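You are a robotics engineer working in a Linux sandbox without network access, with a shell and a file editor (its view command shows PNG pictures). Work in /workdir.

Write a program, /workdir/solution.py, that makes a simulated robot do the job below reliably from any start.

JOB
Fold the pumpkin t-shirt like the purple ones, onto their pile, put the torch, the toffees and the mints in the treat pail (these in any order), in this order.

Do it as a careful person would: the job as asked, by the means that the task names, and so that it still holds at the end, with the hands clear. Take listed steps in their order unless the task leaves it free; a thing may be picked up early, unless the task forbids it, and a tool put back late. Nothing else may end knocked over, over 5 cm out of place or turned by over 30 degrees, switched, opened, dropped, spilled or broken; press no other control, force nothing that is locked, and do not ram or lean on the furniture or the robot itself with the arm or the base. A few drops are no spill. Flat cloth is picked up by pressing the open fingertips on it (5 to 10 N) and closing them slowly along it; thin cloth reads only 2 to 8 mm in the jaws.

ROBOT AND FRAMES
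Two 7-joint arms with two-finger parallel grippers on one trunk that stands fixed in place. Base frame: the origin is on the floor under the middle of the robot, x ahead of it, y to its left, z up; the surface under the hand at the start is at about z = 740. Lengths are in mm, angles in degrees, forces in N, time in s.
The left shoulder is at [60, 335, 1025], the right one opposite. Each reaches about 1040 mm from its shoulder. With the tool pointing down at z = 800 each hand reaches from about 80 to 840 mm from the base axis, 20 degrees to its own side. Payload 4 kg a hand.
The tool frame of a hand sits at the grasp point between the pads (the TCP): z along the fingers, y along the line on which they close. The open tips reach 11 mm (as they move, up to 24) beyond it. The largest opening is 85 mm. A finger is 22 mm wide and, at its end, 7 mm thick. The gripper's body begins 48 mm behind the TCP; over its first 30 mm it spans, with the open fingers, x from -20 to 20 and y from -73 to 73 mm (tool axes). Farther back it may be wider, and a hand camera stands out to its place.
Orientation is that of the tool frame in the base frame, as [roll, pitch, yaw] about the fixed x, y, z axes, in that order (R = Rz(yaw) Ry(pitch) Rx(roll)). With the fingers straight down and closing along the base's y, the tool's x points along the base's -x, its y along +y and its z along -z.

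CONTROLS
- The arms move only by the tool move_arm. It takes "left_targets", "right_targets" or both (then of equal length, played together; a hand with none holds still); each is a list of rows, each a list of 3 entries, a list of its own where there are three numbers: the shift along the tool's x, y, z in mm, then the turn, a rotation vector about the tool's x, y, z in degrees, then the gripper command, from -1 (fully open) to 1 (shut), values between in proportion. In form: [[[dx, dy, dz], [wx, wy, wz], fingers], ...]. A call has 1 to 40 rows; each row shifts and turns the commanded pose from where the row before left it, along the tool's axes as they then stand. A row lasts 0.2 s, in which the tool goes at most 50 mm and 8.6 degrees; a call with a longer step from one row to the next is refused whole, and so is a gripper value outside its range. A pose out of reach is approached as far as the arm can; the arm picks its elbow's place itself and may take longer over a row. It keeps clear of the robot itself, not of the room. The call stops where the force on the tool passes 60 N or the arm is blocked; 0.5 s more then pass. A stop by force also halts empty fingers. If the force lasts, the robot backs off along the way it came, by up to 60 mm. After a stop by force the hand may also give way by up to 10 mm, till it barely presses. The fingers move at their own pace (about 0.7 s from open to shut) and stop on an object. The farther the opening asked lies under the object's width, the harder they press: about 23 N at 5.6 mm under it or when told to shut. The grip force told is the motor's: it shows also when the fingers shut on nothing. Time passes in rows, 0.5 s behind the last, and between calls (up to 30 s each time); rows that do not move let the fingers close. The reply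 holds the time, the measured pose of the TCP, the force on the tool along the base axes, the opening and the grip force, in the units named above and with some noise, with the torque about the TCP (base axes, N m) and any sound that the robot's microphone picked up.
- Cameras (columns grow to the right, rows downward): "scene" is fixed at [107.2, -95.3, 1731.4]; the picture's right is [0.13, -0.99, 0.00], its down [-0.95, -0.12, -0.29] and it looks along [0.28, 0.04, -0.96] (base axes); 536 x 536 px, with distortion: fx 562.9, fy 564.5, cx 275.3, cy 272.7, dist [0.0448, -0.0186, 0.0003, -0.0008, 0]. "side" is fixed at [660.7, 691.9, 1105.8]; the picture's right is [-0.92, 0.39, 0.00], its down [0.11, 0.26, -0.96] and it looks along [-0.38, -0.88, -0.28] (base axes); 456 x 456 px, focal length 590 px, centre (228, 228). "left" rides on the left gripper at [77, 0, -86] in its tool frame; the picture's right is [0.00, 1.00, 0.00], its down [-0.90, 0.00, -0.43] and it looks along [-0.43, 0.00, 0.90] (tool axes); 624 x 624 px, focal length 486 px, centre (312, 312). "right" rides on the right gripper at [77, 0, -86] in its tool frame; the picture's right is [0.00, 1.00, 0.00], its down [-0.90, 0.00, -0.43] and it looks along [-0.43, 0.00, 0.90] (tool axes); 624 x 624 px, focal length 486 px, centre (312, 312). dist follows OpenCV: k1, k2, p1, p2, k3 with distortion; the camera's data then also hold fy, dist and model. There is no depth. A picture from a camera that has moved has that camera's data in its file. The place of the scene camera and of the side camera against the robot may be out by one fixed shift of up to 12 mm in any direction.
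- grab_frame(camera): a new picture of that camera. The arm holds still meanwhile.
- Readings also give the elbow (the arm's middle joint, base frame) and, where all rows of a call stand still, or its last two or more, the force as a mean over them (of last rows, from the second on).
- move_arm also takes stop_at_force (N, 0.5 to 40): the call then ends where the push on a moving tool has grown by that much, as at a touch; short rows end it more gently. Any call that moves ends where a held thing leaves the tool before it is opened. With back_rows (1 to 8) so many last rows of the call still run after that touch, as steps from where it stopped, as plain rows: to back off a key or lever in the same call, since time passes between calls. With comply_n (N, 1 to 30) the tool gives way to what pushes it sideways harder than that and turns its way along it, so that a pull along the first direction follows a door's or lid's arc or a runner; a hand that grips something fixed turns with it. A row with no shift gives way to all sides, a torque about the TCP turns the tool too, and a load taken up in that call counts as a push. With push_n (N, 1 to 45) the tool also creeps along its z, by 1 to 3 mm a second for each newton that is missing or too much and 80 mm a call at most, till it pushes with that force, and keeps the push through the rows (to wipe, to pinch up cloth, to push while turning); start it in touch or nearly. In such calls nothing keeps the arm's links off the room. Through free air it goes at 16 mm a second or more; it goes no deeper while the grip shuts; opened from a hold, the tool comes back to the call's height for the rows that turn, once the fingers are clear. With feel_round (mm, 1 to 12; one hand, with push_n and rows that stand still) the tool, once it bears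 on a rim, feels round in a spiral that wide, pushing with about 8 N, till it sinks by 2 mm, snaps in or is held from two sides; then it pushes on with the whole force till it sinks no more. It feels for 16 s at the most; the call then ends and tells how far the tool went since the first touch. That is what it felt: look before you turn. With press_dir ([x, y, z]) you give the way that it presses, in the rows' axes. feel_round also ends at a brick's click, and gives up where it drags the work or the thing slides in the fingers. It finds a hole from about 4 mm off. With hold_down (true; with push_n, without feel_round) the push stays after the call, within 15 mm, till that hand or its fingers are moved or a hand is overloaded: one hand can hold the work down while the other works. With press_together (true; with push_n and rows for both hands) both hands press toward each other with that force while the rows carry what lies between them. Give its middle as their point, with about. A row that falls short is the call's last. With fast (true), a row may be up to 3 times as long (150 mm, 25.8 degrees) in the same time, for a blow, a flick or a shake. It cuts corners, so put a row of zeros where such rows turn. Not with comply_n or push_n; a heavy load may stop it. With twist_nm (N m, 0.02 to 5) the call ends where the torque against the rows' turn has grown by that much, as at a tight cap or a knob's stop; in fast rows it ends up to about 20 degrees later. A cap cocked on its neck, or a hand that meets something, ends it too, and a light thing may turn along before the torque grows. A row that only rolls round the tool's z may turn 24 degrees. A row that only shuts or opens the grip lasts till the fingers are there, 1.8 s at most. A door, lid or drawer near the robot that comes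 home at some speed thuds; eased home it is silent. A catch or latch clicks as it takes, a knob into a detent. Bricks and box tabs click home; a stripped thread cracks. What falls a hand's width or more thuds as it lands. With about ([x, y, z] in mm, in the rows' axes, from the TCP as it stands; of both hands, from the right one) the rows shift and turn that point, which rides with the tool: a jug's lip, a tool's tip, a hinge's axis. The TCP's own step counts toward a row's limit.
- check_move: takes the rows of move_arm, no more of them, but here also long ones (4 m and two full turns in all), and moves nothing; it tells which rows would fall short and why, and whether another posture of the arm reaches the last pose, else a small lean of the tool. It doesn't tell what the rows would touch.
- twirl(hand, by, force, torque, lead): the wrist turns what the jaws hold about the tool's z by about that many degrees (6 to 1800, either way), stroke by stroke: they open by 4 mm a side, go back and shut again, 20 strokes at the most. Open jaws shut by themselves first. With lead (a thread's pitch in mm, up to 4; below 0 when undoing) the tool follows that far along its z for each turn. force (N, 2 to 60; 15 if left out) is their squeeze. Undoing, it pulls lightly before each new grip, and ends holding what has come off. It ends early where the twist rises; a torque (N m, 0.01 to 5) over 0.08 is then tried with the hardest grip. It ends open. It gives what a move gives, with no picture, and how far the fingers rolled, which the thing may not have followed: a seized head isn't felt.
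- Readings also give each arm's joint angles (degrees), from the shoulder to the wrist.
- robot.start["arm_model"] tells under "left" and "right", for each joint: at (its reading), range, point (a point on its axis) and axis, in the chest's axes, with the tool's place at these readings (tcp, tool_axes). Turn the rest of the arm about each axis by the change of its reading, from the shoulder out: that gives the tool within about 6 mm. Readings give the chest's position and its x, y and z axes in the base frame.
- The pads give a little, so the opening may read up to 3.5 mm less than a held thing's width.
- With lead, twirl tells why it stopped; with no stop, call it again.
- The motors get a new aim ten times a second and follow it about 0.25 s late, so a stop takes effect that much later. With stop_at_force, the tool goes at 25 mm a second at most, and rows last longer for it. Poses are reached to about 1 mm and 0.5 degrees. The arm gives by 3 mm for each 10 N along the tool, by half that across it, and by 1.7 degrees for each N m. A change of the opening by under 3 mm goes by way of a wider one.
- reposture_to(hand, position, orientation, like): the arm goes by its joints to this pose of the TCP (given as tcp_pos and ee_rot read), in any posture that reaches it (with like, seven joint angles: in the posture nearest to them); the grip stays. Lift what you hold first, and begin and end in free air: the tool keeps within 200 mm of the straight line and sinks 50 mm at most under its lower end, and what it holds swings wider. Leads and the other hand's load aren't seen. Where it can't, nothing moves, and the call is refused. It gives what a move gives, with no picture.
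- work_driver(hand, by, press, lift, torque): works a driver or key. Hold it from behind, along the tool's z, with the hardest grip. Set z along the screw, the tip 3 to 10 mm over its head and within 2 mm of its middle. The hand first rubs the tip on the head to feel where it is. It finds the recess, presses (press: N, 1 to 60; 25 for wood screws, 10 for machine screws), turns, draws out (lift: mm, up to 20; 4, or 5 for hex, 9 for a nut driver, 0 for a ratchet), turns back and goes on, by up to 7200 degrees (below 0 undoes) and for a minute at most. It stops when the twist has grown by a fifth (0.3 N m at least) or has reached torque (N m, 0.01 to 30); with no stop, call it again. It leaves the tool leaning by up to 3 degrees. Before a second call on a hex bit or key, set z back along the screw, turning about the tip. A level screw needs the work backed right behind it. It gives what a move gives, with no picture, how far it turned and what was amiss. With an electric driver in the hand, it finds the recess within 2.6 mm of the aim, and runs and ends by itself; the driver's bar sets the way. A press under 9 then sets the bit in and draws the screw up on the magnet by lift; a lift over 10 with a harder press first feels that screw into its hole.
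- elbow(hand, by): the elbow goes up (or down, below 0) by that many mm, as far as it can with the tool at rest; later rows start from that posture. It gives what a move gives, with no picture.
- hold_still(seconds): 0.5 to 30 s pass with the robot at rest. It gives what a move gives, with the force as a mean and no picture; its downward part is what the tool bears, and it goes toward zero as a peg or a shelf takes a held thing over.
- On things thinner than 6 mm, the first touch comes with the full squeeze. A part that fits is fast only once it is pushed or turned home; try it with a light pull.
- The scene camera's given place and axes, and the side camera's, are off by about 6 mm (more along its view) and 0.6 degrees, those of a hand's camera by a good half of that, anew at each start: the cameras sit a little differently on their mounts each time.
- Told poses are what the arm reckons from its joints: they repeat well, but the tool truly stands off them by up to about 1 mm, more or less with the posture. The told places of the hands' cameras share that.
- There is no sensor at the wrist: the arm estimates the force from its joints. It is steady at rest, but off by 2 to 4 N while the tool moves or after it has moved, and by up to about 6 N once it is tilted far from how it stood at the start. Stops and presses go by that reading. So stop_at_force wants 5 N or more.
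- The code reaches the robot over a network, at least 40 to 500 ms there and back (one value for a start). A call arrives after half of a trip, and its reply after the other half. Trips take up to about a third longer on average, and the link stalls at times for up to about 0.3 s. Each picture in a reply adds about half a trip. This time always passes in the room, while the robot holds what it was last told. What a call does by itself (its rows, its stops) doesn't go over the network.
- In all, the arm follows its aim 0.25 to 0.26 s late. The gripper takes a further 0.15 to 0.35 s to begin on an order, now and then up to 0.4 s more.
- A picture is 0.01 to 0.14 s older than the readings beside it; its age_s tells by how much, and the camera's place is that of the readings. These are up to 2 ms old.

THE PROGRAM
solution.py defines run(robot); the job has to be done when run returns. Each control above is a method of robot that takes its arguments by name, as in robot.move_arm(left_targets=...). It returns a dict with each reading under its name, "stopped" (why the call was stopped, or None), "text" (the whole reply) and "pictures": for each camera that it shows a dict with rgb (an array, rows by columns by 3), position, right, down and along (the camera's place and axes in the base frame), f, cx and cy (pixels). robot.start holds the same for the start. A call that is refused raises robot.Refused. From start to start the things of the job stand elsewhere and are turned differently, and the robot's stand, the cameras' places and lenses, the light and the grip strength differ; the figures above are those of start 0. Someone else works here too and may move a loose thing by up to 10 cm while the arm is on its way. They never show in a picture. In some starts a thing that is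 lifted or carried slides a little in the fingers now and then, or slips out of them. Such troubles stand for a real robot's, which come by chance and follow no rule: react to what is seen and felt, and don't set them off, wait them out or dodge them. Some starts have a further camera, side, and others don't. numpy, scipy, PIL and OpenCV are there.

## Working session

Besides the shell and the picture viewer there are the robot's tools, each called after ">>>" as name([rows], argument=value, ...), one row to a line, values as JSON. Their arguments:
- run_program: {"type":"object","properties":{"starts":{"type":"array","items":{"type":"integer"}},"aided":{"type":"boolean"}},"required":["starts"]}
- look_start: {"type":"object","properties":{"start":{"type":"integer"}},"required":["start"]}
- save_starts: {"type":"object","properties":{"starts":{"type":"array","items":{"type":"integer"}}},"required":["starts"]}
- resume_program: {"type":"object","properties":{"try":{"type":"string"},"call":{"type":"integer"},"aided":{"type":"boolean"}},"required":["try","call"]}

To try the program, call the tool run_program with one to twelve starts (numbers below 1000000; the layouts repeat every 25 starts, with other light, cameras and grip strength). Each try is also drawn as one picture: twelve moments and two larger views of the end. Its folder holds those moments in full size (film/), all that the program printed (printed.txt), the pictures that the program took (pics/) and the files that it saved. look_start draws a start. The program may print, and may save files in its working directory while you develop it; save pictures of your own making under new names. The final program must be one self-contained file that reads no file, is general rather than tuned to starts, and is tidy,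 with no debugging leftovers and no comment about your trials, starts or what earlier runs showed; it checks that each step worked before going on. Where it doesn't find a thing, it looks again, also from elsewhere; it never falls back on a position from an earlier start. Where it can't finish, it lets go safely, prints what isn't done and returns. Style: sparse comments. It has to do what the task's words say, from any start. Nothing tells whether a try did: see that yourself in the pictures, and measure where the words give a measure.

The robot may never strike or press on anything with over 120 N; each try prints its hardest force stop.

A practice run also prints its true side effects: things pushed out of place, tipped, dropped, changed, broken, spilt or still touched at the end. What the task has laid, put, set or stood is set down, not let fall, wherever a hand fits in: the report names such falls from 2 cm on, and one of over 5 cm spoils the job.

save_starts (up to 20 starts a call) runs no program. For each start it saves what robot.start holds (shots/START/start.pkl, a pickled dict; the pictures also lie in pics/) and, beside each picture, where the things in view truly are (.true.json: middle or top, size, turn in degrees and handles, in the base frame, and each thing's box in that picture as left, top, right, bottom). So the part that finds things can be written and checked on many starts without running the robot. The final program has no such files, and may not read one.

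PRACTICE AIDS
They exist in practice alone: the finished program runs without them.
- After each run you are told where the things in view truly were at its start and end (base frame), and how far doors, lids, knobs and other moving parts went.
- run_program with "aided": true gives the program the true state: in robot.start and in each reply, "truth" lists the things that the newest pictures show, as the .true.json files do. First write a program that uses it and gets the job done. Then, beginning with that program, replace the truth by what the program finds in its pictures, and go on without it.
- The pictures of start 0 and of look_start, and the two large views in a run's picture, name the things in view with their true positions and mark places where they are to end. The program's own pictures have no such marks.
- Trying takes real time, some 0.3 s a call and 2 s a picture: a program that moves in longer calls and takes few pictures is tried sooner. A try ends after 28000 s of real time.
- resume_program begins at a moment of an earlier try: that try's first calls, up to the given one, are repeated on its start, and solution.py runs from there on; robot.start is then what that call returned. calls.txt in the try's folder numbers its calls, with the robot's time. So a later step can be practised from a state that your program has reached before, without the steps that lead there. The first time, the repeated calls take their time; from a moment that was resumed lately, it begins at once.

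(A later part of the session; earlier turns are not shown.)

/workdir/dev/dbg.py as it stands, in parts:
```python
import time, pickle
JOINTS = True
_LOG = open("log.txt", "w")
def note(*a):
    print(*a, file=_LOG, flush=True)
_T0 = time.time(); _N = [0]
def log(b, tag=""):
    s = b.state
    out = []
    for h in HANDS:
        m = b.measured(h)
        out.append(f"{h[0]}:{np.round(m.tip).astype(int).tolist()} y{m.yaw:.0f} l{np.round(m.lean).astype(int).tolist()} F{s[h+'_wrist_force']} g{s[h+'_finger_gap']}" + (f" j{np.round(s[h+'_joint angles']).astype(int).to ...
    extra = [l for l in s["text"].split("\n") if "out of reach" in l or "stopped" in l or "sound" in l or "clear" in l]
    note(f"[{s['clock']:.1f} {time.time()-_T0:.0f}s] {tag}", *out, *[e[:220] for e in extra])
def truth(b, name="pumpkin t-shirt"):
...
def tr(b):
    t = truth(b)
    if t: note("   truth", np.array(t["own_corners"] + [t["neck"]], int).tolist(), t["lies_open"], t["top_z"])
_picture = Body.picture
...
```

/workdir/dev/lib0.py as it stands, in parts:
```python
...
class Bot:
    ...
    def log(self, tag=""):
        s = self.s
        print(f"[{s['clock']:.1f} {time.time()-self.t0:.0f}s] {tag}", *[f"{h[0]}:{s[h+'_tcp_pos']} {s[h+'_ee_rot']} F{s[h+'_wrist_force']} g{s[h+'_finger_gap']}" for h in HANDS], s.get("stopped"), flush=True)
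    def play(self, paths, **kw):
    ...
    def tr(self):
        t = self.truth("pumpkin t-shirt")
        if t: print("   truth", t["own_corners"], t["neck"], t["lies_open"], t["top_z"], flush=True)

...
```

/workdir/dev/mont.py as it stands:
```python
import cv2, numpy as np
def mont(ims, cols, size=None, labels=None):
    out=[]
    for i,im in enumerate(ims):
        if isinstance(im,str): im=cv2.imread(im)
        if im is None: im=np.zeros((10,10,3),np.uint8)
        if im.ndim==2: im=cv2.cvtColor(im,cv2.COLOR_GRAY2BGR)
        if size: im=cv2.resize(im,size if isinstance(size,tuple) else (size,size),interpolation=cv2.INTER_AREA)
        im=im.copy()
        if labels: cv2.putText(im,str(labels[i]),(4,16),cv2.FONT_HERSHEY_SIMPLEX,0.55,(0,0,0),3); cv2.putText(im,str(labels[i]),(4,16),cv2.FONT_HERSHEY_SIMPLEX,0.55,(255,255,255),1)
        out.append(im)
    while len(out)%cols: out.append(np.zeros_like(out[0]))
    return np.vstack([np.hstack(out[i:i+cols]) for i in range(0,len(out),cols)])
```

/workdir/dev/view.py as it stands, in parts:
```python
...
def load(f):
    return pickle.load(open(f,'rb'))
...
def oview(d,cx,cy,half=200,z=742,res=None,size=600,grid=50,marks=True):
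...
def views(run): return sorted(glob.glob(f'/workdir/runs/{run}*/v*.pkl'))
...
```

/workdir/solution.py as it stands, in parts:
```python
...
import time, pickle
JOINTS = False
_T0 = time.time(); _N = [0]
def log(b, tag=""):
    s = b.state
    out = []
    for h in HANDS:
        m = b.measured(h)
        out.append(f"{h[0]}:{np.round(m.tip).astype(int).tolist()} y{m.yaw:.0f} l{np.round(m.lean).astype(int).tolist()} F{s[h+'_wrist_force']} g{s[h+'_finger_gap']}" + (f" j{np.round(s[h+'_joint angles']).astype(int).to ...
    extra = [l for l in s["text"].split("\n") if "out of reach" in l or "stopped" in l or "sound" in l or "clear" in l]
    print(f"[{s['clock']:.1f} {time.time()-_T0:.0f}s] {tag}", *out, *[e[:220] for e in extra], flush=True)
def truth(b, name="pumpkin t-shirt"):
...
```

>>> run_program(starts=[20,45,70,95,120,145,170,195], aided=true)

```text
start 20: the program ran to its end; ended at 43 s after 14 calls; force stops 0; side effects: none; picture: runs/009_start20/film.png
truly, at the start (base frame, mm): pumpkin t-shirt middle [486.0, -110.0, 775.0], its own corners (two of the hem, then the upper outer ends) [[442.0, -121.0, 743.0], [483.0, -123.0, 741.0], [541.0, -176.0, 741.0], [454.0, -11.0, 741.0]], the middle of its top edge [537.0, -89.0, 746.0], 20% lying open; torch middle [511.0, 321.0, 782.0], turned 6.0 degrees; treat pail top [701.0, 324.0, 744.0], turned -126.0 degrees; toffees middle [376.0, 207.0, 755.0], turned -98.0 degrees; mints middle [481.0, 400.0, 752.0], turned 78.0 degrees; treat pail middle [701.0, 324.0, 790.0], turned -126.0 degrees
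truly, at the end (base frame, mm): pumpkin t-shirt middle [430.0, -154.0, 748.0], its own corners (two of the hem, then the upper outer ends) [[647.0, -19.0, 746.0], [641.0, -310.0, 751.0], [285.0, -333.0, 742.0], [369.0, 21.0, 741.0]], the middle of its top edge [347.0, -163.0, 741.0], 76% lying open; torch middle [511.0, 321.0, 782.0], turned 6.0 degrees; treat pail top [701.0, 324.0, 744.0], turned -126.0 degrees; toffees middle [376.0, 207.0, 755.0], turned -98.0 degrees; mints middle [481.0, 400.0, 752.0], turned 78.0 degrees; treat pail middle [701.0, 324.0, 790.0], turned -126.0 degrees
variant 0 /workdir/runs/009_start20
[3.5 4s]  l:[426, 434, 1080] y-0 l[0, 0] F[-1.0, -0.8, -0.1] g85.3 r:[376, -4, 1039] y-0 l[0, 0] F[-2.8, 0.5, 0.8] g85.3
[7.2 8s]  l:[443, -17, 891] y-48 l[13, -15] F[-1.5, 0.3, 0.8] g39.9 r:[545, -188, 891] y76 l[3, 15] F[-1.8, 2.7, -0.5] g40.3
[10.3 43s]  l:[442, -20, 745] y-48 l[13, -15] F[-4.3, -1.2, 11.4] g4.4 r:[546, -188, 745] y76 l[4, 15] F[-4.5, 0.4, 10.6] g8.8
[16.5 160s]  l:[380, 106, 750] y0 l[5, 0] F[-2.9, -3.3, 2.2] g4.4 r:[379, -285, 751] y0 l[5, 0] F[-2.3, 1.8, 1.3] g5.2
[19.2 186s]  l:[380, 105, 820] y0 l[5, 0] F[-1.2, -0.1, -1.3] g30.4 r:[380, -285, 819] y0 l[5, 0] F[-1.7, 0.9, -1.1] g30.4
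[21.7 189s]  l:[400, 449, 949] y-0 l[10, 0] F[-0.4, -1.1, -0.3] g85.3 r:[460, -90, 1150] y-0 l[26, 0] F[-0.9, -1.4, 0.0] g85.3
   truth [[658, -17, 745], [592, -317, 751], [400, -300, 747], [392, 118, 741], [515, -105, 746]] 0.61 778.0
[26.8 209s]  l:[639, -26, 742] y-0 l[0, 0] F[-2.0, -1.8, 4.2] g3.1 r:[581, -307, 743] y0 l[0, 0] F[-2.2, 3.4, 6.6] g2.3
[31.1 242s]  l:[299, -30, 1060] y-0 l[30, 0] F[-2.7, -1.9, -1.1] g3.1 r:[299, -302, 1060] y0 l[30, 0] F[-1.0, 0.9, -0.6] g2.3
   truth [[312, -30, 1069], [307, -303, 1073], [257, -312, 737], [345, 8, 745], [332, -154, 757]] 0.21 1082.0
[36.1 278s]  l:[629, -31, 749] y0 l[15, 0] F[-1.8, 0.0, -0.4] g3.1 r:[629, -302, 749] y0 l[15, 0] F[-3.6, 0.5, -0.4] g2.3
[38.7 289s]  l:[629, -30, 819] y0 l[15, 0] F[-2.0, -1.4, -1.6] g30.0 r:[628, -302, 817] y0 l[15, 0] F[-2.1, 0.4, 0.1] g30.4
[42.7 293s]  l:[400, 449, 950] y0 l[10, 0] F[-1.6, 0.0, 1.2] g85.3 r:[460, -167, 1149] y0 l[26, 0] F[-1.0, 1.6, 0.7] g85.3
   truth [[647, -19, 746], [641, -310, 751], [285, -333, 742], [369, 21, 741], [347, -163, 741]] 0.76 790.0

start 45: the program ran to its end; ended at 46 s after 14 calls; force stops 0; side effects: none; picture: runs/009_start45/film.png
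truly, at the start (base frame, mm): pumpkin t-shirt middle [486.0, -110.0, 775.0], its own corners (two of the hem, then the upper outer ends) [[442.0, -121.0, 743.0], [483.0, -122.0, 741.0], [541.0, -176.0, 741.0], [454.0, -11.0, 741.0]], the middle of its top edge [538.0, -89.0, 746.0], 20% lying open; torch middle [511.0, 321.0, 782.0], turned 6.0 degrees; treat pail top [700.0, 324.0, 744.0], turned -126.0 degrees; toffees middle [376.0, 207.0, 755.0], turned -98.0 degrees; mints middle [481.0, 400.0, 752.0], turned 78.0 degrees
truly, at the end (base frame, mm): pumpkin t-shirt middle [445.0, -156.0, 747.0], its own corners (two of the hem, then the upper outer ends) [[662.0, -3.0, 751.0], [662.0, -303.0, 755.0], [335.0, -365.0, 757.0], [346.0, 5.0, 741.0]], the middle of its top edge [329.0, -146.0, 751.0], 83% lying open; torch middle [511.0, 321.0, 782.0], turned 6.0 degrees; treat pail top [700.0, 324.0, 744.0], turned -126.0 degrees; toffees middle [376.0, 207.0, 755.0], turned -98.0 degrees; mints middle [481.0, 400.0, 752.0], turned 78.0 degrees; treat pail middle [700.0, 324.0, 790.0], turned -126.0 degrees
variant 1 /workdir/runs/009_start45
[3.6 4s]  l:[423, 462, 1101] y-0 l[0, 0] F[0.7, 0.4, -0.3] g85.1 r:[374, -45, 1076] y-0 l[0, 0] F[-0.1, 1.1, 1.5] g85.1
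[7.5 9s]  l:[444, -17, 891] y-48 l[13, -15] F[1.4, -1.2, -0.8] g39.6 r:[548, -192, 891] y-4 l[0, 0] F[-1.3, 0.5, 1.6] g40.5
[10.6 36s]  l:[443, -21, 746] y-48 l[14, -15] F[-1.4, -2.7, 12.8] g3.7 r:[549, -190, 743] y-4 l[0, 0] F[1.3, 1.8, 9.2] g3.2
[17.2 112s]  l:[381, 105, 750] y-0 l[5, 0] F[0.3, 0.7, 0.5] g3.7 r:[380, -284, 750] y-0 l[5, 0] F[0.8, 1.2, 1.6] g3.2
[19.4 133s]  l:[381, 105, 820] y0 l[5, 0] F[1.8, -0.2, 0.1] g30.4 r:[380, -284, 821] y-0 l[5, 0] F[-0.5, 1.8, -0.3] g29.9
[22.1 138s]  l:[400, 450, 949] y0 l[10, 0] F[0.3, 0.0, -0.4] g85.1 r:[460, -89, 1151] y-0 l[26, 0] F[-1.3, 0.7, -0.2] g84.9
   truth [[670, -14, 753], [615, -307, 749], [388, -296, 743], [387, 121, 741], [514, -94, 746]] 0.66 769.0
[28.0 160s]  l:[661, -23, 743] y-0 l[0, 0] F[0.6, -2.4, 4.1] g3.7 r:[604, -296, 742] y0 l[0, 1] F[-0.9, 2.7, 6.1] g3.2
[32.6 200s]  l:[322, -24, 1089] y-0 l[30, 0] F[1.1, -0.7, 1.1] g3.7 r:[321, -294, 1092] y-0 l[30, 0] F[-0.4, 0.4, 0.9] g2.8
   truth [[325, -23, 1103], [324, -295, 1105], [265, -337, 780], [325, 4, 758], [324, -141, 753]] 0.18 1115.0
[38.0 242s]  l:[652, -25, 749] y-0 l[15, 0] F[1.3, -0.5, 0.9] g3.7 r:[650, -295, 749] y0 l[15, 0] F[-1.0, 1.2, 2.8] g2.8
[41.0 261s]  l:[653, -24, 818] y-0 l[15, 0] F[1.4, -1.2, 0.1] g29.7 r:[651, -295, 818] y0 l[15, 0] F[-1.3, -0.1, 0.4] g29.9
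[45.1 267s]  l:[401, 449, 950] y-0 l[10, 0] F[0.2, -0.8, -0.4] g85.1 r:[460, -159, 1151] y-0 l[26, 0] F[-1.0, 0.9, 1.3] g85.1
   truth [[662, -3, 751], [662, -303, 755], [335, -365, 757], [346, 5, 741], [329, -146, 751]] 0.83 777.0

start 70: the program ran to its end; ended at 33 s after 14 calls; force stops 0; side effects: none; picture: runs/009_start70/film.png
truly, at the start (base frame, mm): pumpkin t-shirt middle [486.0, -110.0, 775.0], its own corners (two of the hem, then the upper outer ends) [[442.0, -121.0, 743.0], [483.0, -123.0, 741.0], [541.0, -176.0, 741.0], [454.0, -11.0, 741.0]], the middle of its top edge [537.0, -89.0, 746.0], 20% lying open; torch middle [511.0, 321.0, 782.0], turned 6.0 degrees; treat pail top [701.0, 324.0, 744.0], turned -126.0 degrees; toffees middle [376.0, 207.0, 755.0], turned -98.0 degrees; mints middle [481.0, 400.0, 752.0], turned 78.0 degrees; treat pail middle [701.0, 324.0, 790.0], turned -126.0 degrees
truly, at the end (base frame, mm): pumpkin t-shirt middle [459.0, -128.0, 747.0], its own corners (two of the hem, then the upper outer ends) [[661.0, -19.0, 750.0], [588.0, -316.0, 751.0], [399.0, -298.0, 756.0], [384.0, 116.0, 741.0]], the middle of its top edge [510.0, -101.0, 746.0], 61% lying open; torch middle [511.0, 321.0, 782.0], turned 6.0 degrees; treat pail top [701.0, 324.0, 744.0], turned -126.0 degrees; toffees middle [376.0, 207.0, 755.0], turned -98.0 degrees; mints middle [481.0, 400.0, 752.0], turned 78.0 degrees; treat pail middle [701.0, 324.0, 790.0], turned -126.0 degrees
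variant 2 /workdir/runs/009_start70
[3.7 4s]  l:[411, 355, 1073] y0 l[0, 0] F[-0.2, 0.1, 0.4] g85.1 r:[376, -4, 1099] y-0 l[0, 0] F[-0.9, -0.5, 0.9] g85.1
[6.8 8s]  l:[443, -18, 891] y-48 l[13, -15] F[-0.4, 0.2, -0.1] g40.0 r:[545, -188, 891] y76 l[3, 14] F[-0.8, 0.1, -0.3] g40.5
[10.4 52s]  l:[442, -21, 746] y-48 l[14, -15] F[-1.8, -1.5, 10.9] g4.0 r:[545, -187, 745] y76 l[4, 15] F[-2.1, 0.0, 11.6] g6.4
[16.6 141s]  l:[380, 105, 750] y-0 l[5, 0] F[0.3, 1.0, -0.1] g4.0 r:[380, -285, 750] y-0 l[5, 0] F[1.2, 1.2, 1.6] g5.9
[18.5 161s]  l:[380, 106, 820] y-0 l[5, 0] F[-0.8, 1.0, 0.2] g29.9 r:[380, -285, 821] y0 l[5, 0] F[-0.6, -1.0, -1.0] g29.9
[21.0 166s]  l:[400, 450, 951] y-0 l[10, 0] F[-0.7, 0.3, 0.4] g85.1 r:[460, -89, 1150] y-0 l[26, 0] F[0.0, -0.2, -0.6] g85.1
   truth [[661, -19, 750], [588, -316, 751], [399, -298, 756], [384, 116, 741], [510, -101, 746]] 0.61 774.0
[24.3 172s]  l:[601, 62, 820] y-0 l[2, 0] F[-0.4, 0.8, 0.7] g47.3 r:[557, -276, 850] y0 l[4, 0] F[0.0, 1.2, 0.4] g47.5 left hand out of reach, approached as far as the arm can: row 10 (row 10: joint 1 at its end (1 is at the shoulder); short by 12.0 mm and 0.0 degrees)
[26.0 175s]  l:[600, 61, 821] y-0 l[2, 0] F[-0.9, 0.4, -0.1] g0.0 r:[555, -287, 850] y0 l[8, 0] F[-0.4, 0.9, -0.5] g0.0 left hand out of reach, approached as far as the arm can: row 1 (row 1: joint 1 at its end (1 is at the shoulder); short by 37.0 mm and 4.0 degrees)
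   truth [[661, -19, 750], [588, -316, 751], [399, -298, 756], [384, 116, 741], [510, -101, 746]] 0.61 774.0
[27.5 179s]  l:[550, 39, 888] y0 l[9, 0] F[-0.9, 1.4, -0.6] g0.0 r:[500, -293, 932] y0 l[15, 0] F[1.1, -0.1, -1.5] g0.0 left hand out of reach, approached as far as the arm can: row 3 (row 3: joint 1 at its end (1 is at the shoulder); short by 34.0 mm and 3.0 degrees)
[29.8 181s]  l:[550, 40, 934] y0 l[9, 0] F[-1.2, 2.0, 0.0] g29.9 r:[500, -293, 1002] y0 l[15, 0] F[0.8, 1.1, -1.1] g29.9 left hand out of reach, approached as far as the arm can: row 3 (row 3: joint 1 at its end (1 is at the shoulder); short by 24.0 mm and 0.0 degrees)
[32.5 185s]  l:[401, 451, 949] y-0 l[10, -1] F[-0.6, 1.9, 0.2] g85.1 r:[460, -170, 1151] y-0 l[26, 0] F[-0.5, 0.8, -1.2] g85.1
   truth [[661, -19, 750], [588, -316, 751], [399, -298, 756], [384, 116, 741], [510, -101, 746]] 0.61 774.0

start 95: the program ran to its end; ended at 41 s after 14 calls; force stops 0; side effects: none; picture: runs/009_start95/film.png
truly, at the start (base frame, mm): pumpkin t-shirt middle [486.0, -110.0, 775.0], its own corners (two of the hem, then the upper outer ends) [[442.0, -121.0, 743.0], [483.0, -123.0, 741.0], [541.0, -176.0, 741.0], [454.0, -11.0, 741.0]], the middle of its top edge [537.0, -89.0, 746.0], 20% lying open; torch middle [511.0, 321.0, 782.0], turned 6.0 degrees; treat pail top [701.0, 324.0, 744.0], turned -126.0 degrees; toffees middle [376.0, 207.0, 755.0], turned -98.0 degrees; mints middle [481.0, 400.0, 752.0], turned 78.0 degrees; treat pail middle [701.0, 324.0, 790.0], turned -126.0 degrees
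truly, at the end (base frame, mm): pumpkin t-shirt middle [487.0, -154.0, 748.0], its own corners (two of the hem, then the upper outer ends) [[655.0, -18.0, 747.0], [664.0, -301.0, 747.0], [436.0, -328.0, 752.0], [454.0, -8.0, 741.0]], the middle of its top edge [309.0, -145.0, 742.0], 73% lying open; torch middle [511.0, 321.0, 782.0], turned 6.0 degrees; treat pail top [701.0, 324.0, 744.0], turned -126.0 degrees; toffees middle [376.0, 207.0, 755.0], turned -98.0 degrees; mints middle [481.0, 400.0, 752.0], turned 78.0 degrees; treat pail middle [701.0, 324.0, 790.0], turned -126.0 degrees
variant 3 /workdir/runs/009_start95
[3.5 4s]  l:[497, 414, 1045] y0 l[0, 0] F[0.7, -1.3, 0.6] g85.2 r:[377, 0, 1048] y-0 l[0, 0] F[0.2, -0.2, 0.4] g85.2
[7.0 8s]  l:[444, -17, 891] y-48 l[14, -15] F[1.5, 0.3, 0.7] g40.4 r:[549, -192, 892] y-4 l[0, 0] F[0.9, 0.7, -0.3] g39.6
[9.2 27s]  l:[443, -20, 745] y-48 l[14, -15] F[-1.2, -1.7, 12.6] g4.0 r:[549, -190, 744] y-4 l[0, 0] F[0.9, 0.8, 8.0] g3.2
[15.6 113s]  l:[380, 105, 750] y-0 l[5, 0] F[1.1, -1.0, 0.4] g3.6 r:[381, -285, 751] y0 l[5, 0] F[0.5, 0.1, -0.4] g3.2
[17.9 135s]  l:[380, 104, 820] y-0 l[5, 0] F[0.5, -1.4, 0.6] g29.6 r:[381, -285, 821] y0 l[5, 0] F[0.2, 0.8, -0.3] g30.4
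[20.4 138s]  l:[400, 449, 950] y-0 l[10, 0] F[0.7, -0.5, -0.1] g84.8 r:[460, -90, 1151] y-0 l[26, 0] F[0.9, 2.3, -1.8] g85.2
   truth [[663, -3, 751], [615, -304, 751], [396, -308, 746], [385, 118, 741], [518, -97, 746]] 0.66 769.0
[25.6 159s]  l:[660, -23, 742] y-0 l[0, 0] F[0.1, -1.7, 5.5] g4.8 r:[608, -301, 743] y-0 l[0, 0] F[1.6, 2.0, 5.0] g2.4
[29.6 194s]  l:[322, -26, 1149] y-0 l[30, 0] F[0.7, -1.2, 1.5] g4.0 r:[323, -297, 1151] y-0 l[30, 0] F[0.7, 2.4, -1.6] g2.4
   truth [[323, -25, 1155], [329, -297, 1163], [295, -364, 845], [325, -14, 819], [291, -144, 750]] 0.17 1168.0
[34.5 233s]  l:[653, -26, 748] y-0 l[15, 0] F[1.3, -0.8, 1.3] g4.0 r:[653, -297, 749] y-0 l[15, 0] F[-0.1, 1.3, -1.3] g2.4
[37.1 249s]  l:[654, -26, 817] y-0 l[15, 0] F[1.4, -0.1, 0.5] g30.0 r:[653, -297, 818] y-0 l[15, 0] F[0.1, 0.7, -1.2] g30.4
[41.0 253s]  l:[402, 450, 950] y0 l[10, 0] F[1.1, -0.9, 0.1] g85.2 r:[461, -162, 1151] y-0 l[26, 0] F[0.8, 1.7, -1.2] g85.2
   truth [[655, -18, 747], [664, -301, 747], [436, -328, 752], [454, -8, 741], [309, -145, 742]] 0.73 778.0

start 120: the program ran to its end; ended at 41 s after 14 calls; force stops 0; side effects: none; picture: runs/009_start120/film.png
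truly, at the start (base frame, mm): pumpkin t-shirt middle [486.0, -110.0, 775.0], its own corners (two of the hem, then the upper outer ends) [[442.0, -121.0, 743.0], [483.0, -122.0, 741.0], [541.0, -176.0, 741.0], [454.0, -11.0, 741.0]], the middle of its top edge [538.0, -89.0, 746.0], 20% lying open; torch middle [511.0, 321.0, 782.0], turned 6.0 degrees; treat pail top [700.0, 324.0, 744.0], turned -126.0 degrees; toffees middle [376.0, 207.0, 755.0], turned -98.0 degrees; mints middle [481.0, 400.0, 752.0], turned 78.0 degrees; treat pail middle [700.0, 324.0, 790.0], turned -126.0 degrees
truly, at the end (base frame, mm): pumpkin t-shirt middle [426.0, -104.0, 747.0], its own corners (two of the hem, then the upper outer ends) [[640.0, 41.0, 751.0], [611.0, -264.0, 742.0], [347.0, -300.0, 758.0], [374.0, 102.0, 750.0]], the middle of its top edge [389.0, -110.0, 746.0], 72% lying open; torch middle [511.0, 321.0, 782.0], turned 6.0 degrees; treat pail top [700.0, 324.0, 744.0], turned -126.0 degrees; toffees middle [376.0, 207.0, 755.0], turned -98.0 degrees; mints middle [481.0, 400.0, 752.0], turned 78.0 degrees; treat pail middle [700.0, 324.0, 790.0], turned -126.0 degrees
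variant 4 /workdir/runs/009_start120
[3.4 5s]  l:[517, 546, 998] y-0 l[0, 0] F[0.5, -0.6, -0.3] g85.2 r:[375, -33, 1049] y-0 l[0, 0] F[-0.3, -0.1, 1.6] g85.2
[7.3 9s]  l:[444, -17, 891] y-48 l[13, -15] F[0.2, -0.5, 0.6] g39.6 r:[544, -188, 891] y76 l[3, 15] F[0.9, -0.4, 1.6] g39.6
[10.5 41s]  l:[443, -20, 745] y-48 l[14, -15] F[0.3, -6.1, 13.3] g3.2 r:[545, -187, 744] y76 l[4, 15] F[-0.3, 0.4, 11.5] g6.5
[17.2 120s]  l:[611, 106, 750] y0 l[10, 0] F[1.5, -3.5, 2.5] g3.6 r:[611, -283, 751] y-0 l[10, 0] F[2.6, 0.8, 4.5] g6.0
[19.9 142s]  l:[610, 105, 819] y0 l[10, 0] F[-0.2, -2.3, 2.1] g30.4 r:[610, -286, 820] y-0 l[10, 0] F[1.0, -0.5, 0.3] g29.9
[22.7 146s]  l:[399, 449, 949] y-0 l[10, 0] F[0.3, -2.7, 0.4] g85.2 r:[460, -90, 1150] y0 l[26, 0] F[1.1, 0.3, 0.5] g85.2
   truth [[480, -39, 742], [525, -302, 742], [642, -299, 754], [618, 120, 741], [698, -105, 742]] 0.47 783.0
[27.6 167s]  l:[683, 39, 743] y-0 l[0, 0] F[0.6, -3.3, 4.4] g3.6 r:[704, -225, 742] y0 l[0, 0] F[-1.6, 1.3, 3.9] g4.4
[30.4 191s]  l:[720, 38, 1160] y0 l[40, 0] F[2.5, -0.1, 1.1] g3.2 r:[720, -218, 1161] y0 l[40, 0] F[1.0, 2.5, 1.4] g4.1
   truth [[663, 34, 803], [674, -259, 816], [722, -248, 1078], [745, 60, 1086], [757, -105, 1125]] 0.21 1171.0
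[34.3 220s]  l:[339, 38, 748] y0 l[5, 0] F[2.4, 0.2, 2.1] g3.2 r:[340, -218, 748] y0 l[5, 0] F[0.6, -0.3, 3.2] g4.1
[37.4 240s]  l:[339, 38, 819] y-0 l[5, 0] F[0.7, 0.4, 1.1] g30.4 r:[341, -218, 818] y-0 l[5, 0] F[-1.0, 0.9, 0.7] g29.9
[41.0 244s]  l:[400, 450, 950] y0 l[10, 0] F[2.3, -0.8, 1.2] g85.2 r:[460, -90, 1150] y-0 l[26, 0] F[1.2, 0.5, -1.2] g85.2
   truth [[640, 41, 751], [611, -264, 742], [347, -300, 758], [374, 102, 750], [389, -110, 746]] 0.72 771.0

start 145: the program ran to its end; ended at 39 s after 14 calls; force stops 0; side effects: none; picture: runs/009_start145/film.png
truly, at the start (base frame, mm): pumpkin t-shirt middle [486.0, -110.0, 775.0], its own corners (two of the hem, then the upper outer ends) [[442.0, -121.0, 743.0], [483.0, -123.0, 741.0], [541.0, -176.0, 741.0], [454.0, -11.0, 741.0]], the middle of its top edge [537.0, -89.0, 746.0], 20% lying open; torch middle [511.0, 321.0, 782.0], turned 6.0 degrees; treat pail top [701.0, 324.0, 744.0], turned -126.0 degrees; toffees middle [376.0, 207.0, 755.0], turned -98.0 degrees; mints middle [481.0, 400.0, 752.0], turned 78.0 degrees; treat pail middle [701.0, 324.0, 790.0], turned -126.0 degrees
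truly, at the end (base frame, mm): pumpkin t-shirt middle [432.0, -92.0, 746.0], its own corners (two of the hem, then the upper outer ends) [[641.0, 62.0, 742.0], [612.0, -216.0, 742.0], [362.0, -282.0, 744.0], [396.0, 50.0, 749.0]], the middle of its top edge [402.0, -87.0, 753.0], 74% lying open; torch middle [511.0, 321.0, 782.0], turned 6.0 degrees; treat pail top [701.0, 324.0, 744.0], turned -126.0 degrees; toffees middle [376.0, 207.0, 755.0], turned -98.0 degrees; mints middle [481.0, 400.0, 752.0], turned 78.0 degrees; treat pail middle [701.0, 324.0, 790.0], turned -126.0 degrees
variant 5 /workdir/runs/009_start145
[3.7 5s]  l:[495, 566, 1010] y0 l[0, 0] F[-2.8, 0.9, 0.5] g85.3 r:[376, 19, 1087] y-0 l[0, 0] F[-1.1, -0.8, 1.6] g85.3
[7.0 9s]  l:[442, -18, 890] y-48 l[13, -14] F[-0.9, -0.5, -0.6] g40.0 r:[549, -192, 891] y-4 l[0, 0] F[-2.5, 0.0, 0.8] g40.0
[9.9 31s]  l:[442, -22, 745] y-48 l[13, -15] F[-3.7, -0.9, 10.8] g3.6 r:[550, -191, 743] y-4 l[0, 0] F[-1.6, -0.1, 8.1] g3.2
[16.6 106s]  l:[610, 105, 750] y0 l[10, 0] F[-2.3, -1.0, 0.6] g3.6 r:[611, -286, 751] y-0 l[10, 0] F[1.7, 0.5, 1.4] g3.2
[19.3 125s]  l:[611, 105, 819] y0 l[10, 0] F[-2.8, 1.1, 1.5] g30.4 r:[610, -285, 820] y-0 l[10, 0] F[0.1, 0.4, -0.7] g30.0
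[22.0 128s]  l:[400, 449, 949] y-0 l[10, 0] F[-0.9, 1.4, 1.1] g84.8 r:[461, -89, 1150] y-0 l[26, 0] F[0.5, -2.0, -1.6] g84.8
   truth [[416, 13, 742], [452, -270, 742], [624, -283, 745], [612, 117, 741], [653, -88, 742]] 0.57 791.0
[26.9 151s]  l:[667, 39, 744] y-0 l[0, -1] F[-1.5, -3.3, 6.5] g3.6 r:[667, -220, 743] y0 l[0, 0] F[1.3, 1.2, 5.0] g3.2
[29.8 187s]  l:[720, 38, 1160] y-0 l[40, 0] F[-0.7, -0.6, 1.3] g3.6 r:[720, -218, 1162] y-0 l[40, 0] F[1.2, 0.1, -2.6] g3.2
   truth [[682, 50, 806], [648, -233, 816], [730, -261, 1114], [746, 48, 1083], [772, -83, 1132]] 0.21 1181.0
[33.6 229s]  l:[340, 38, 748] y-0 l[5, 0] F[0.6, -0.3, 2.6] g3.6 r:[341, -218, 748] y-0 l[5, 0] F[-0.5, 0.2, 3.4] g3.2
[35.5 242s]  l:[339, 38, 817] y-0 l[5, 0] F[-1.0, 0.7, -0.4] g29.5 r:[340, -218, 818] y-0 l[5, 0] F[-0.3, -1.0, -0.9] g30.4
[39.1 247s]  l:[400, 450, 951] y0 l[10, 0] F[-1.2, 1.4, -0.3] g85.3 r:[460, -90, 1150] y-0 l[26, 0] F[-0.2, -1.3, -0.4] g84.8
   truth [[641, 62, 742], [612, -216, 742], [362, -282, 744], [396, 50, 749], [402, -87, 753]] 0.74 775.0

start 170: the program ran to its end; ended at 40 s after 14 calls; force stops 0; side effects: none; picture: runs/009_start170/film.png
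truly, at the start (base frame, mm): pumpkin t-shirt middle [486.0, -110.0, 775.0], its own corners (two of the hem, then the upper outer ends) [[442.0, -121.0, 743.0], [483.0, -122.0, 741.0], [541.0, -176.0, 741.0], [454.0, -11.0, 741.0]], the middle of its top edge [538.0, -89.0, 746.0], 20% lying open; torch middle [511.0, 321.0, 782.0], turned 6.0 degrees; treat pail top [700.0, 324.0, 744.0], turned -126.0 degrees; toffees middle [376.0, 207.0, 755.0], turned -98.0 degrees; mints middle [481.0, 400.0, 752.0], turned 78.0 degrees; treat pail middle [700.0, 324.0, 790.0], turned -126.0 degrees
truly, at the end (base frame, mm): pumpkin t-shirt middle [451.0, -110.0, 747.0], its own corners (two of the hem, then the upper outer ends) [[668.0, 27.0, 746.0], [648.0, -266.0, 742.0], [372.0, -305.0, 741.0], [365.0, 98.0, 748.0]], the middle of its top edge [379.0, -109.0, 750.0], 76% lying open; torch middle [511.0, 321.0, 782.0], turned 6.0 degrees; treat pail top [700.0, 324.0, 744.0], turned -126.0 degrees; toffees middle [376.0, 207.0, 755.0], turned -98.0 degrees; mints middle [481.0, 400.0, 752.0], turned 78.0 degrees; treat pail middle [700.0, 324.0, 790.0], turned -126.0 degrees
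variant 6 /workdir/runs/009_start170
[3.6 4s]  l:[458, 429, 1080] y-0 l[0, 0] F[0.2, -1.9, 1.0] g85.2 r:[376, -9, 1091] y-0 l[0, 0] F[0.2, 0.1, -2.2] g85.2
[7.2 9s]  l:[444, -17, 891] y-48 l[14, -15] F[0.2, -0.1, 1.4] g40.4 r:[545, -187, 891] y76 l[4, 15] F[-0.2, 0.8, -0.9] g40.0
[10.8 50s]  l:[443, -21, 745] y-48 l[14, -15] F[-2.0, -2.8, 12.4] g4.8 r:[545, -186, 745] y76 l[4, 15] F[-2.3, 1.8, 9.7] g6.0
[17.8 148s]  l:[571, 105, 750] y-0 l[10, 0] F[0.4, -1.3, 0.7] g4.0 r:[571, -284, 751] y0 l[10, 0] F[0.3, 0.4, 0.5] g5.6
[20.3 169s]  l:[571, 105, 820] y-0 l[10, 0] F[-0.6, -1.0, 0.8] g30.0 r:[571, -284, 820] y0 l[10, 0] F[-0.5, 0.7, -1.4] g30.4
[22.9 173s]  l:[399, 450, 950] y-0 l[10, 0] F[0.9, -1.2, 0.1] g85.2 r:[460, -90, 1150] y0 l[26, 0] F[-1.1, -0.3, -1.7] g85.2
   truth [[469, -34, 742], [527, -293, 742], [586, -302, 747], [580, 118, 741], [701, -104, 742]] 0.47 780.0
[27.6 196s]  l:[649, 38, 743] y-0 l[0, 0] F[0.4, -4.5, 5.1] g2.3 r:[673, -220, 743] y0 l[0, 0] F[-1.7, 1.7, 4.6] g4.0
[30.3 221s]  l:[721, 38, 1160] y-0 l[40, 0] F[0.3, -0.9, -0.8] g2.0 r:[721, -217, 1161] y0 l[40, 0] F[-1.5, 0.6, -2.5] g3.6
   truth [[701, 21, 788], [724, -257, 801], [741, -251, 1060], [727, 95, 1089], [757, -108, 1157]] 0.16 1178.0
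[33.9 252s]  l:[340, 38, 749] y0 l[5, 0] F[0.1, -0.8, 3.3] g2.0 r:[342, -216, 749] y-0 l[5, 0] F[1.0, -0.2, 2.5] g3.6
[35.9 267s]  l:[340, 38, 819] y0 l[5, 0] F[-0.5, -0.9, 1.7] g30.0 r:[341, -218, 818] y0 l[5, 0] F[-1.1, 0.2, -2.2] g29.6
[39.3 271s]  l:[400, 450, 950] y0 l[10, 0] F[-0.4, -1.3, 1.4] g85.2 r:[461, -90, 1149] y0 l[26, 0] F[-0.6, 0.9, -1.1] g84.8
   truth [[668, 27, 746], [648, -266, 742], [372, -305, 741], [365, 98, 748], [379, -109, 750]] 0.76 774.0

start 195: the program ran to its end; ended at 37 s after 14 calls; force stops 0; side effects: none; picture: runs/009_start195/film.png
truly, at the start (base frame, mm): pumpkin t-shirt middle [486.0, -110.0, 775.0], its own corners (two of the hem, then the upper outer ends) [[442.0, -121.0, 743.0], [483.0, -123.0, 741.0], [541.0, -176.0, 741.0], [454.0, -11.0, 741.0]], the middle of its top edge [537.0, -89.0, 746.0], 20% lying open; torch middle [511.0, 321.0, 782.0], turned 6.0 degrees; treat pail top [701.0, 324.0, 744.0], turned -126.0 degrees; toffees middle [376.0, 207.0, 755.0], turned -98.0 degrees; mints middle [481.0, 400.0, 752.0], turned 78.0 degrees
truly, at the end (base frame, mm): pumpkin t-shirt middle [457.0, -89.0, 746.0], its own corners (two of the hem, then the upper outer ends) [[656.0, 70.0, 742.0], [678.0, -224.0, 748.0], [401.0, -235.0, 764.0], [400.0, 71.0, 760.0]], the middle of its top edge [381.0, -103.0, 746.0], 79% lying open; torch middle [511.0, 321.0, 782.0], turned 6.0 degrees; treat pail top [701.0, 324.0, 744.0], turned -126.0 degrees; toffees middle [376.0, 207.0, 755.0], turned -98.0 degrees; mints middle [481.0, 400.0, 752.0], turned 78.0 degrees; treat pail middle [701.0, 324.0, 790.0], turned -126.0 degrees
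variant 7 /workdir/runs/009_start195
[3.5 4s]  l:[424, 487, 1102] y-0 l[0, 0] F[0.5, 0.3, 0.1] g85.1 r:[375, -28, 1092] y-0 l[0, 0] F[0.6, 1.4, -1.4] g85.1
[7.2 8s]  l:[443, -17, 891] y-48 l[14, -15] F[-1.4, 0.2, -1.2] g40.0 r:[548, -192, 891] y-4 l[0, 0] F[0.6, 2.0, -0.5] g39.6
[9.9 35s]  l:[442, -20, 745] y-48 l[13, -16] F[-1.7, 0.0, 10.1] g3.5 r:[549, -190, 743] y-4 l[0, 0] F[-1.3, 2.0, 5.2] g3.3
[16.1 109s]  l:[571, 106, 750] y0 l[10, 0] F[1.4, -0.4, 0.0] g3.3 r:[570, -284, 751] y-0 l[10, 0] F[1.1, 2.1, -0.7] g3.3
[18.6 129s]  l:[570, 105, 819] y-0 l[10, 0] F[0.1, -0.3, -1.0] g30.4 r:[570, -285, 820] y-0 l[10, 0] F[-1.1, 1.3, -0.7] g29.9
[21.0 132s]  l:[399, 449, 950] y-0 l[10, 0] F[1.1, -0.4, -0.2] g85.1 r:[460, -90, 1149] y-0 l[26, 0] F[0.3, 0.2, -1.9] g85.1
   truth [[407, 10, 742], [437, -269, 743], [583, -297, 744], [580, 122, 741], [693, -92, 742]] 0.62 770.0
[26.2 158s]  l:[644, 42, 742] y-0 l[0, 0] F[1.3, -0.7, 2.9] g4.0 r:[661, -221, 743] y-0 l[0, 0] F[-0.1, 3.1, 3.8] g4.0
[28.9 183s]  l:[721, 38, 1157] y-0 l[40, 0] F[-0.2, -2.8, -1.4] g4.0 r:[720, -218, 1160] y0 l[40, 0] F[0.2, 2.5, -2.1] g3.5
   truth [[687, 60, 788], [697, -231, 782], [749, -239, 1064], [739, 29, 1077], [749, -98, 1184]] 0.16 1200.0
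[32.3 211s]  l:[341, 37, 748] y0 l[6, 0] F[1.7, -0.9, 1.7] g4.0 r:[340, -217, 747] y-0 l[5, 0] F[-0.6, 2.7, 0.4] g3.5
[34.1 225s]  l:[341, 38, 817] y0 l[5, 0] F[0.1, -0.6, -1.2] g29.9 r:[340, -217, 817] y-0 l[5, 0] F[-0.4, 2.2, -0.8] g29.7
[36.8 234s]  l:[399, 450, 949] y0 l[10, 0] F[0.0, -1.9, -2.3] g85.1 r:[461, -89, 1150] y-0 l[26, 0] F[-1.1, 2.1, -1.1] g85.1
   truth [[656, 70, 742], [678, -224, 748], [401, -235, 764], [400, 71, 760], [381, -103, 746]] 0.79 787.0
```

```bash
cd /workdir; python3 -c "
import sys; sys.path.insert(0,'dev')
from view import *
ims=[];lab=[]
for s in [20, 45, 70, 95, 120, 145, 170, 195]:
    for f in views(f'009_start{s}'+'/../009_start%d'%s)[:3] if 0 else sorted(glob.glob(f'runs/009_start{s}/v*pkl')):
        d=load(f); lab.append(s)
        ims.append(oview(d,500,-90,290,size=310,grid=0) if 'right' in f else d['pic']['rgb'][...,::-1])
cv2.imwrite('viz/m.png',mont(ims,6,310,lab))"
```

```text
(no output)
```

View /workdir/viz/m.png

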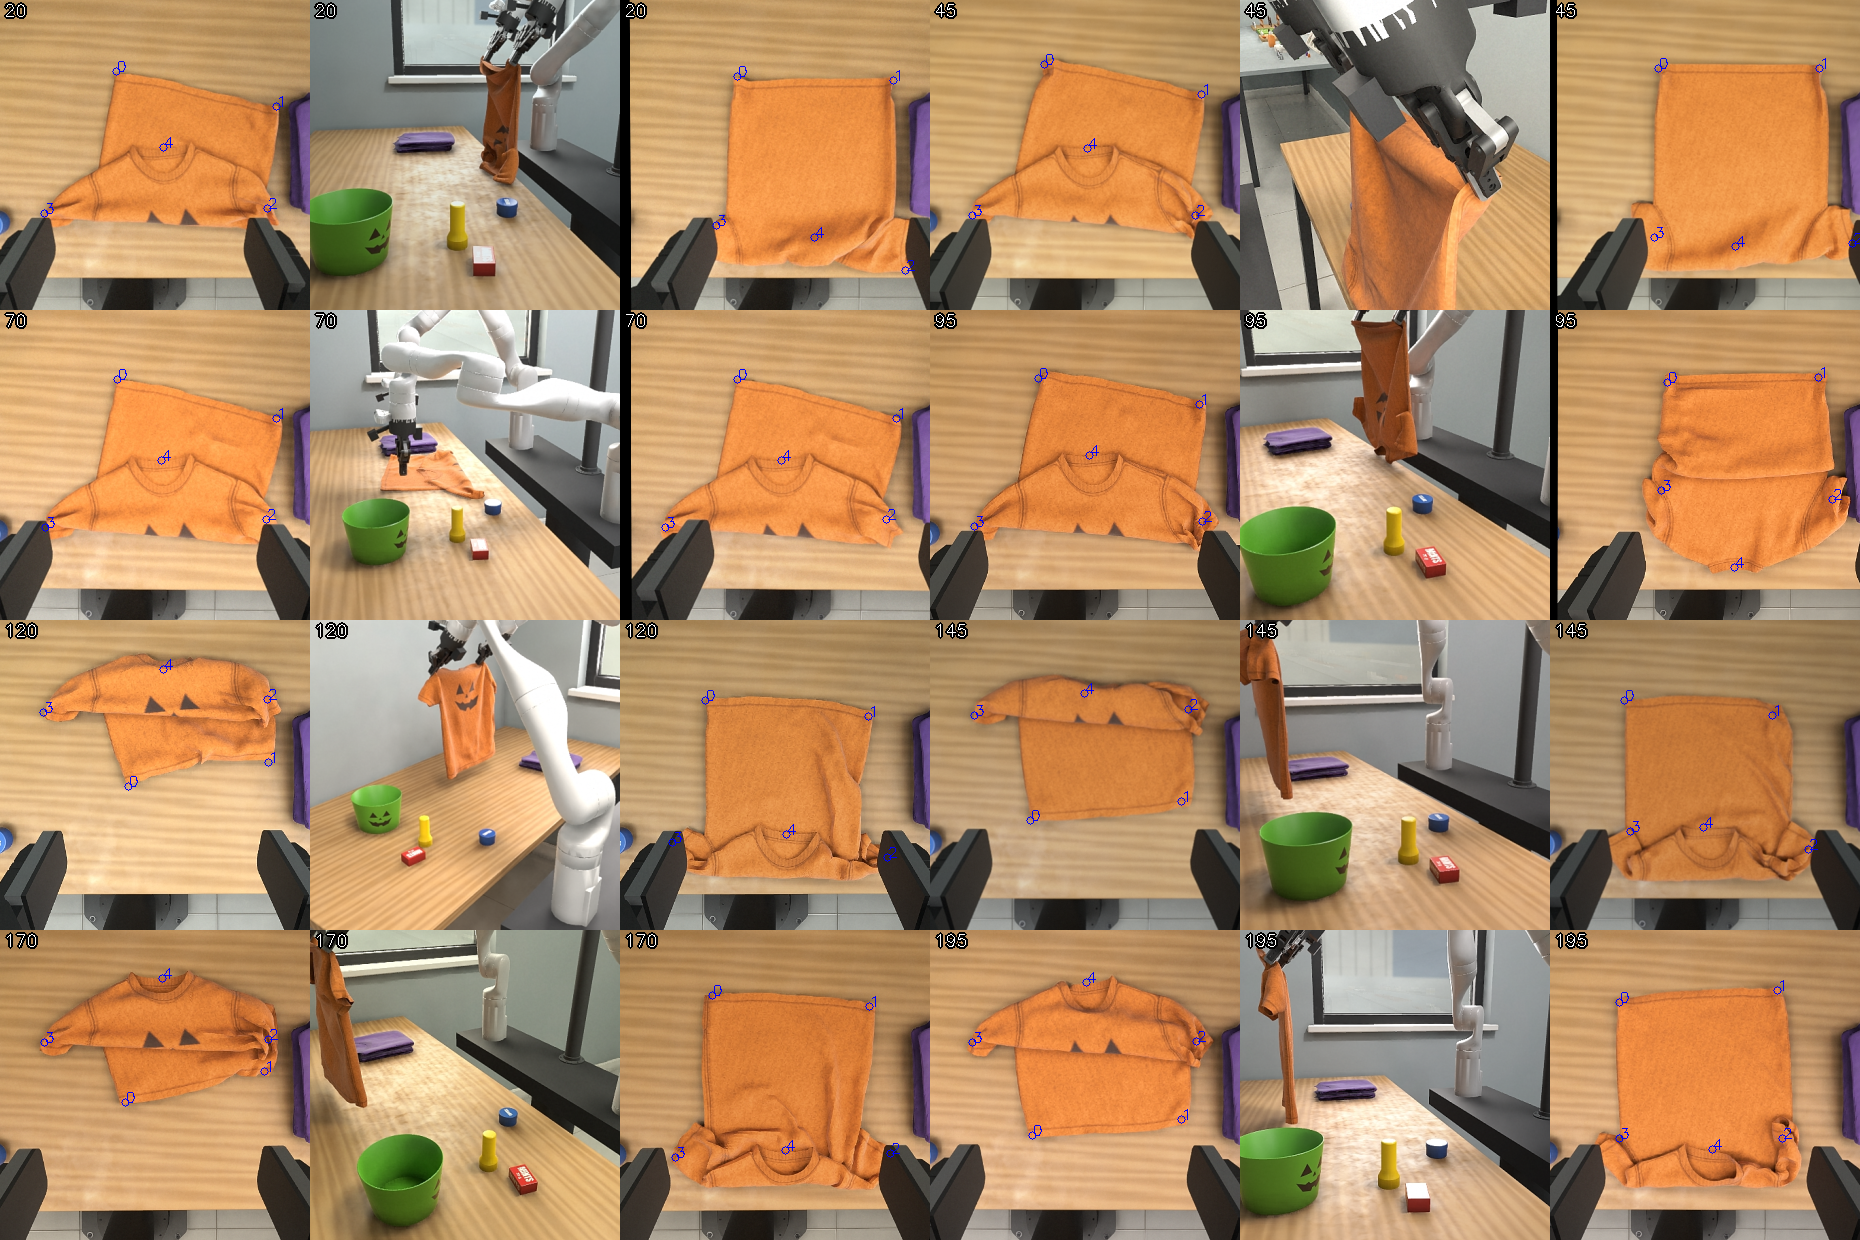

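```bash
cd /workdir; python3 - <<'E'
s=open('/workdir/dev/dbg.py').read()
s=s.replace('JOINTS = False','''JOINTS = True
_LOG = open("log.txt", "w")
def note(*a):
    print(*a, file=_LOG, flush=True)''')
s=s.replace('''print(f"[{s['clock']''','''note(f"[{s['clock']''').replace(''' for e in extra], flush=True)''',' for e in extra])').replace('if t: print("   truth"','if t: note("   truth"').replace(', t["top_z"], flush=True)',', t["top_z"])')
open('/workdir/dev/dbg.py','w').write(s)
E
python3 -c "
import sys; sys.path.insert(0,'dev')
from view import *
f=sorted(glob.glob('runs/009_start195/v*pkl')); g=sorted(glob.glob('runs/009_start70/v*pkl'))
cv2.imwrite('viz/m.png',mont([oview(load(f[0]),560,-100,250,size=700),oview(load(f[2]),500,-90,250,size=700)],2))"
```

```text
(no output)
```

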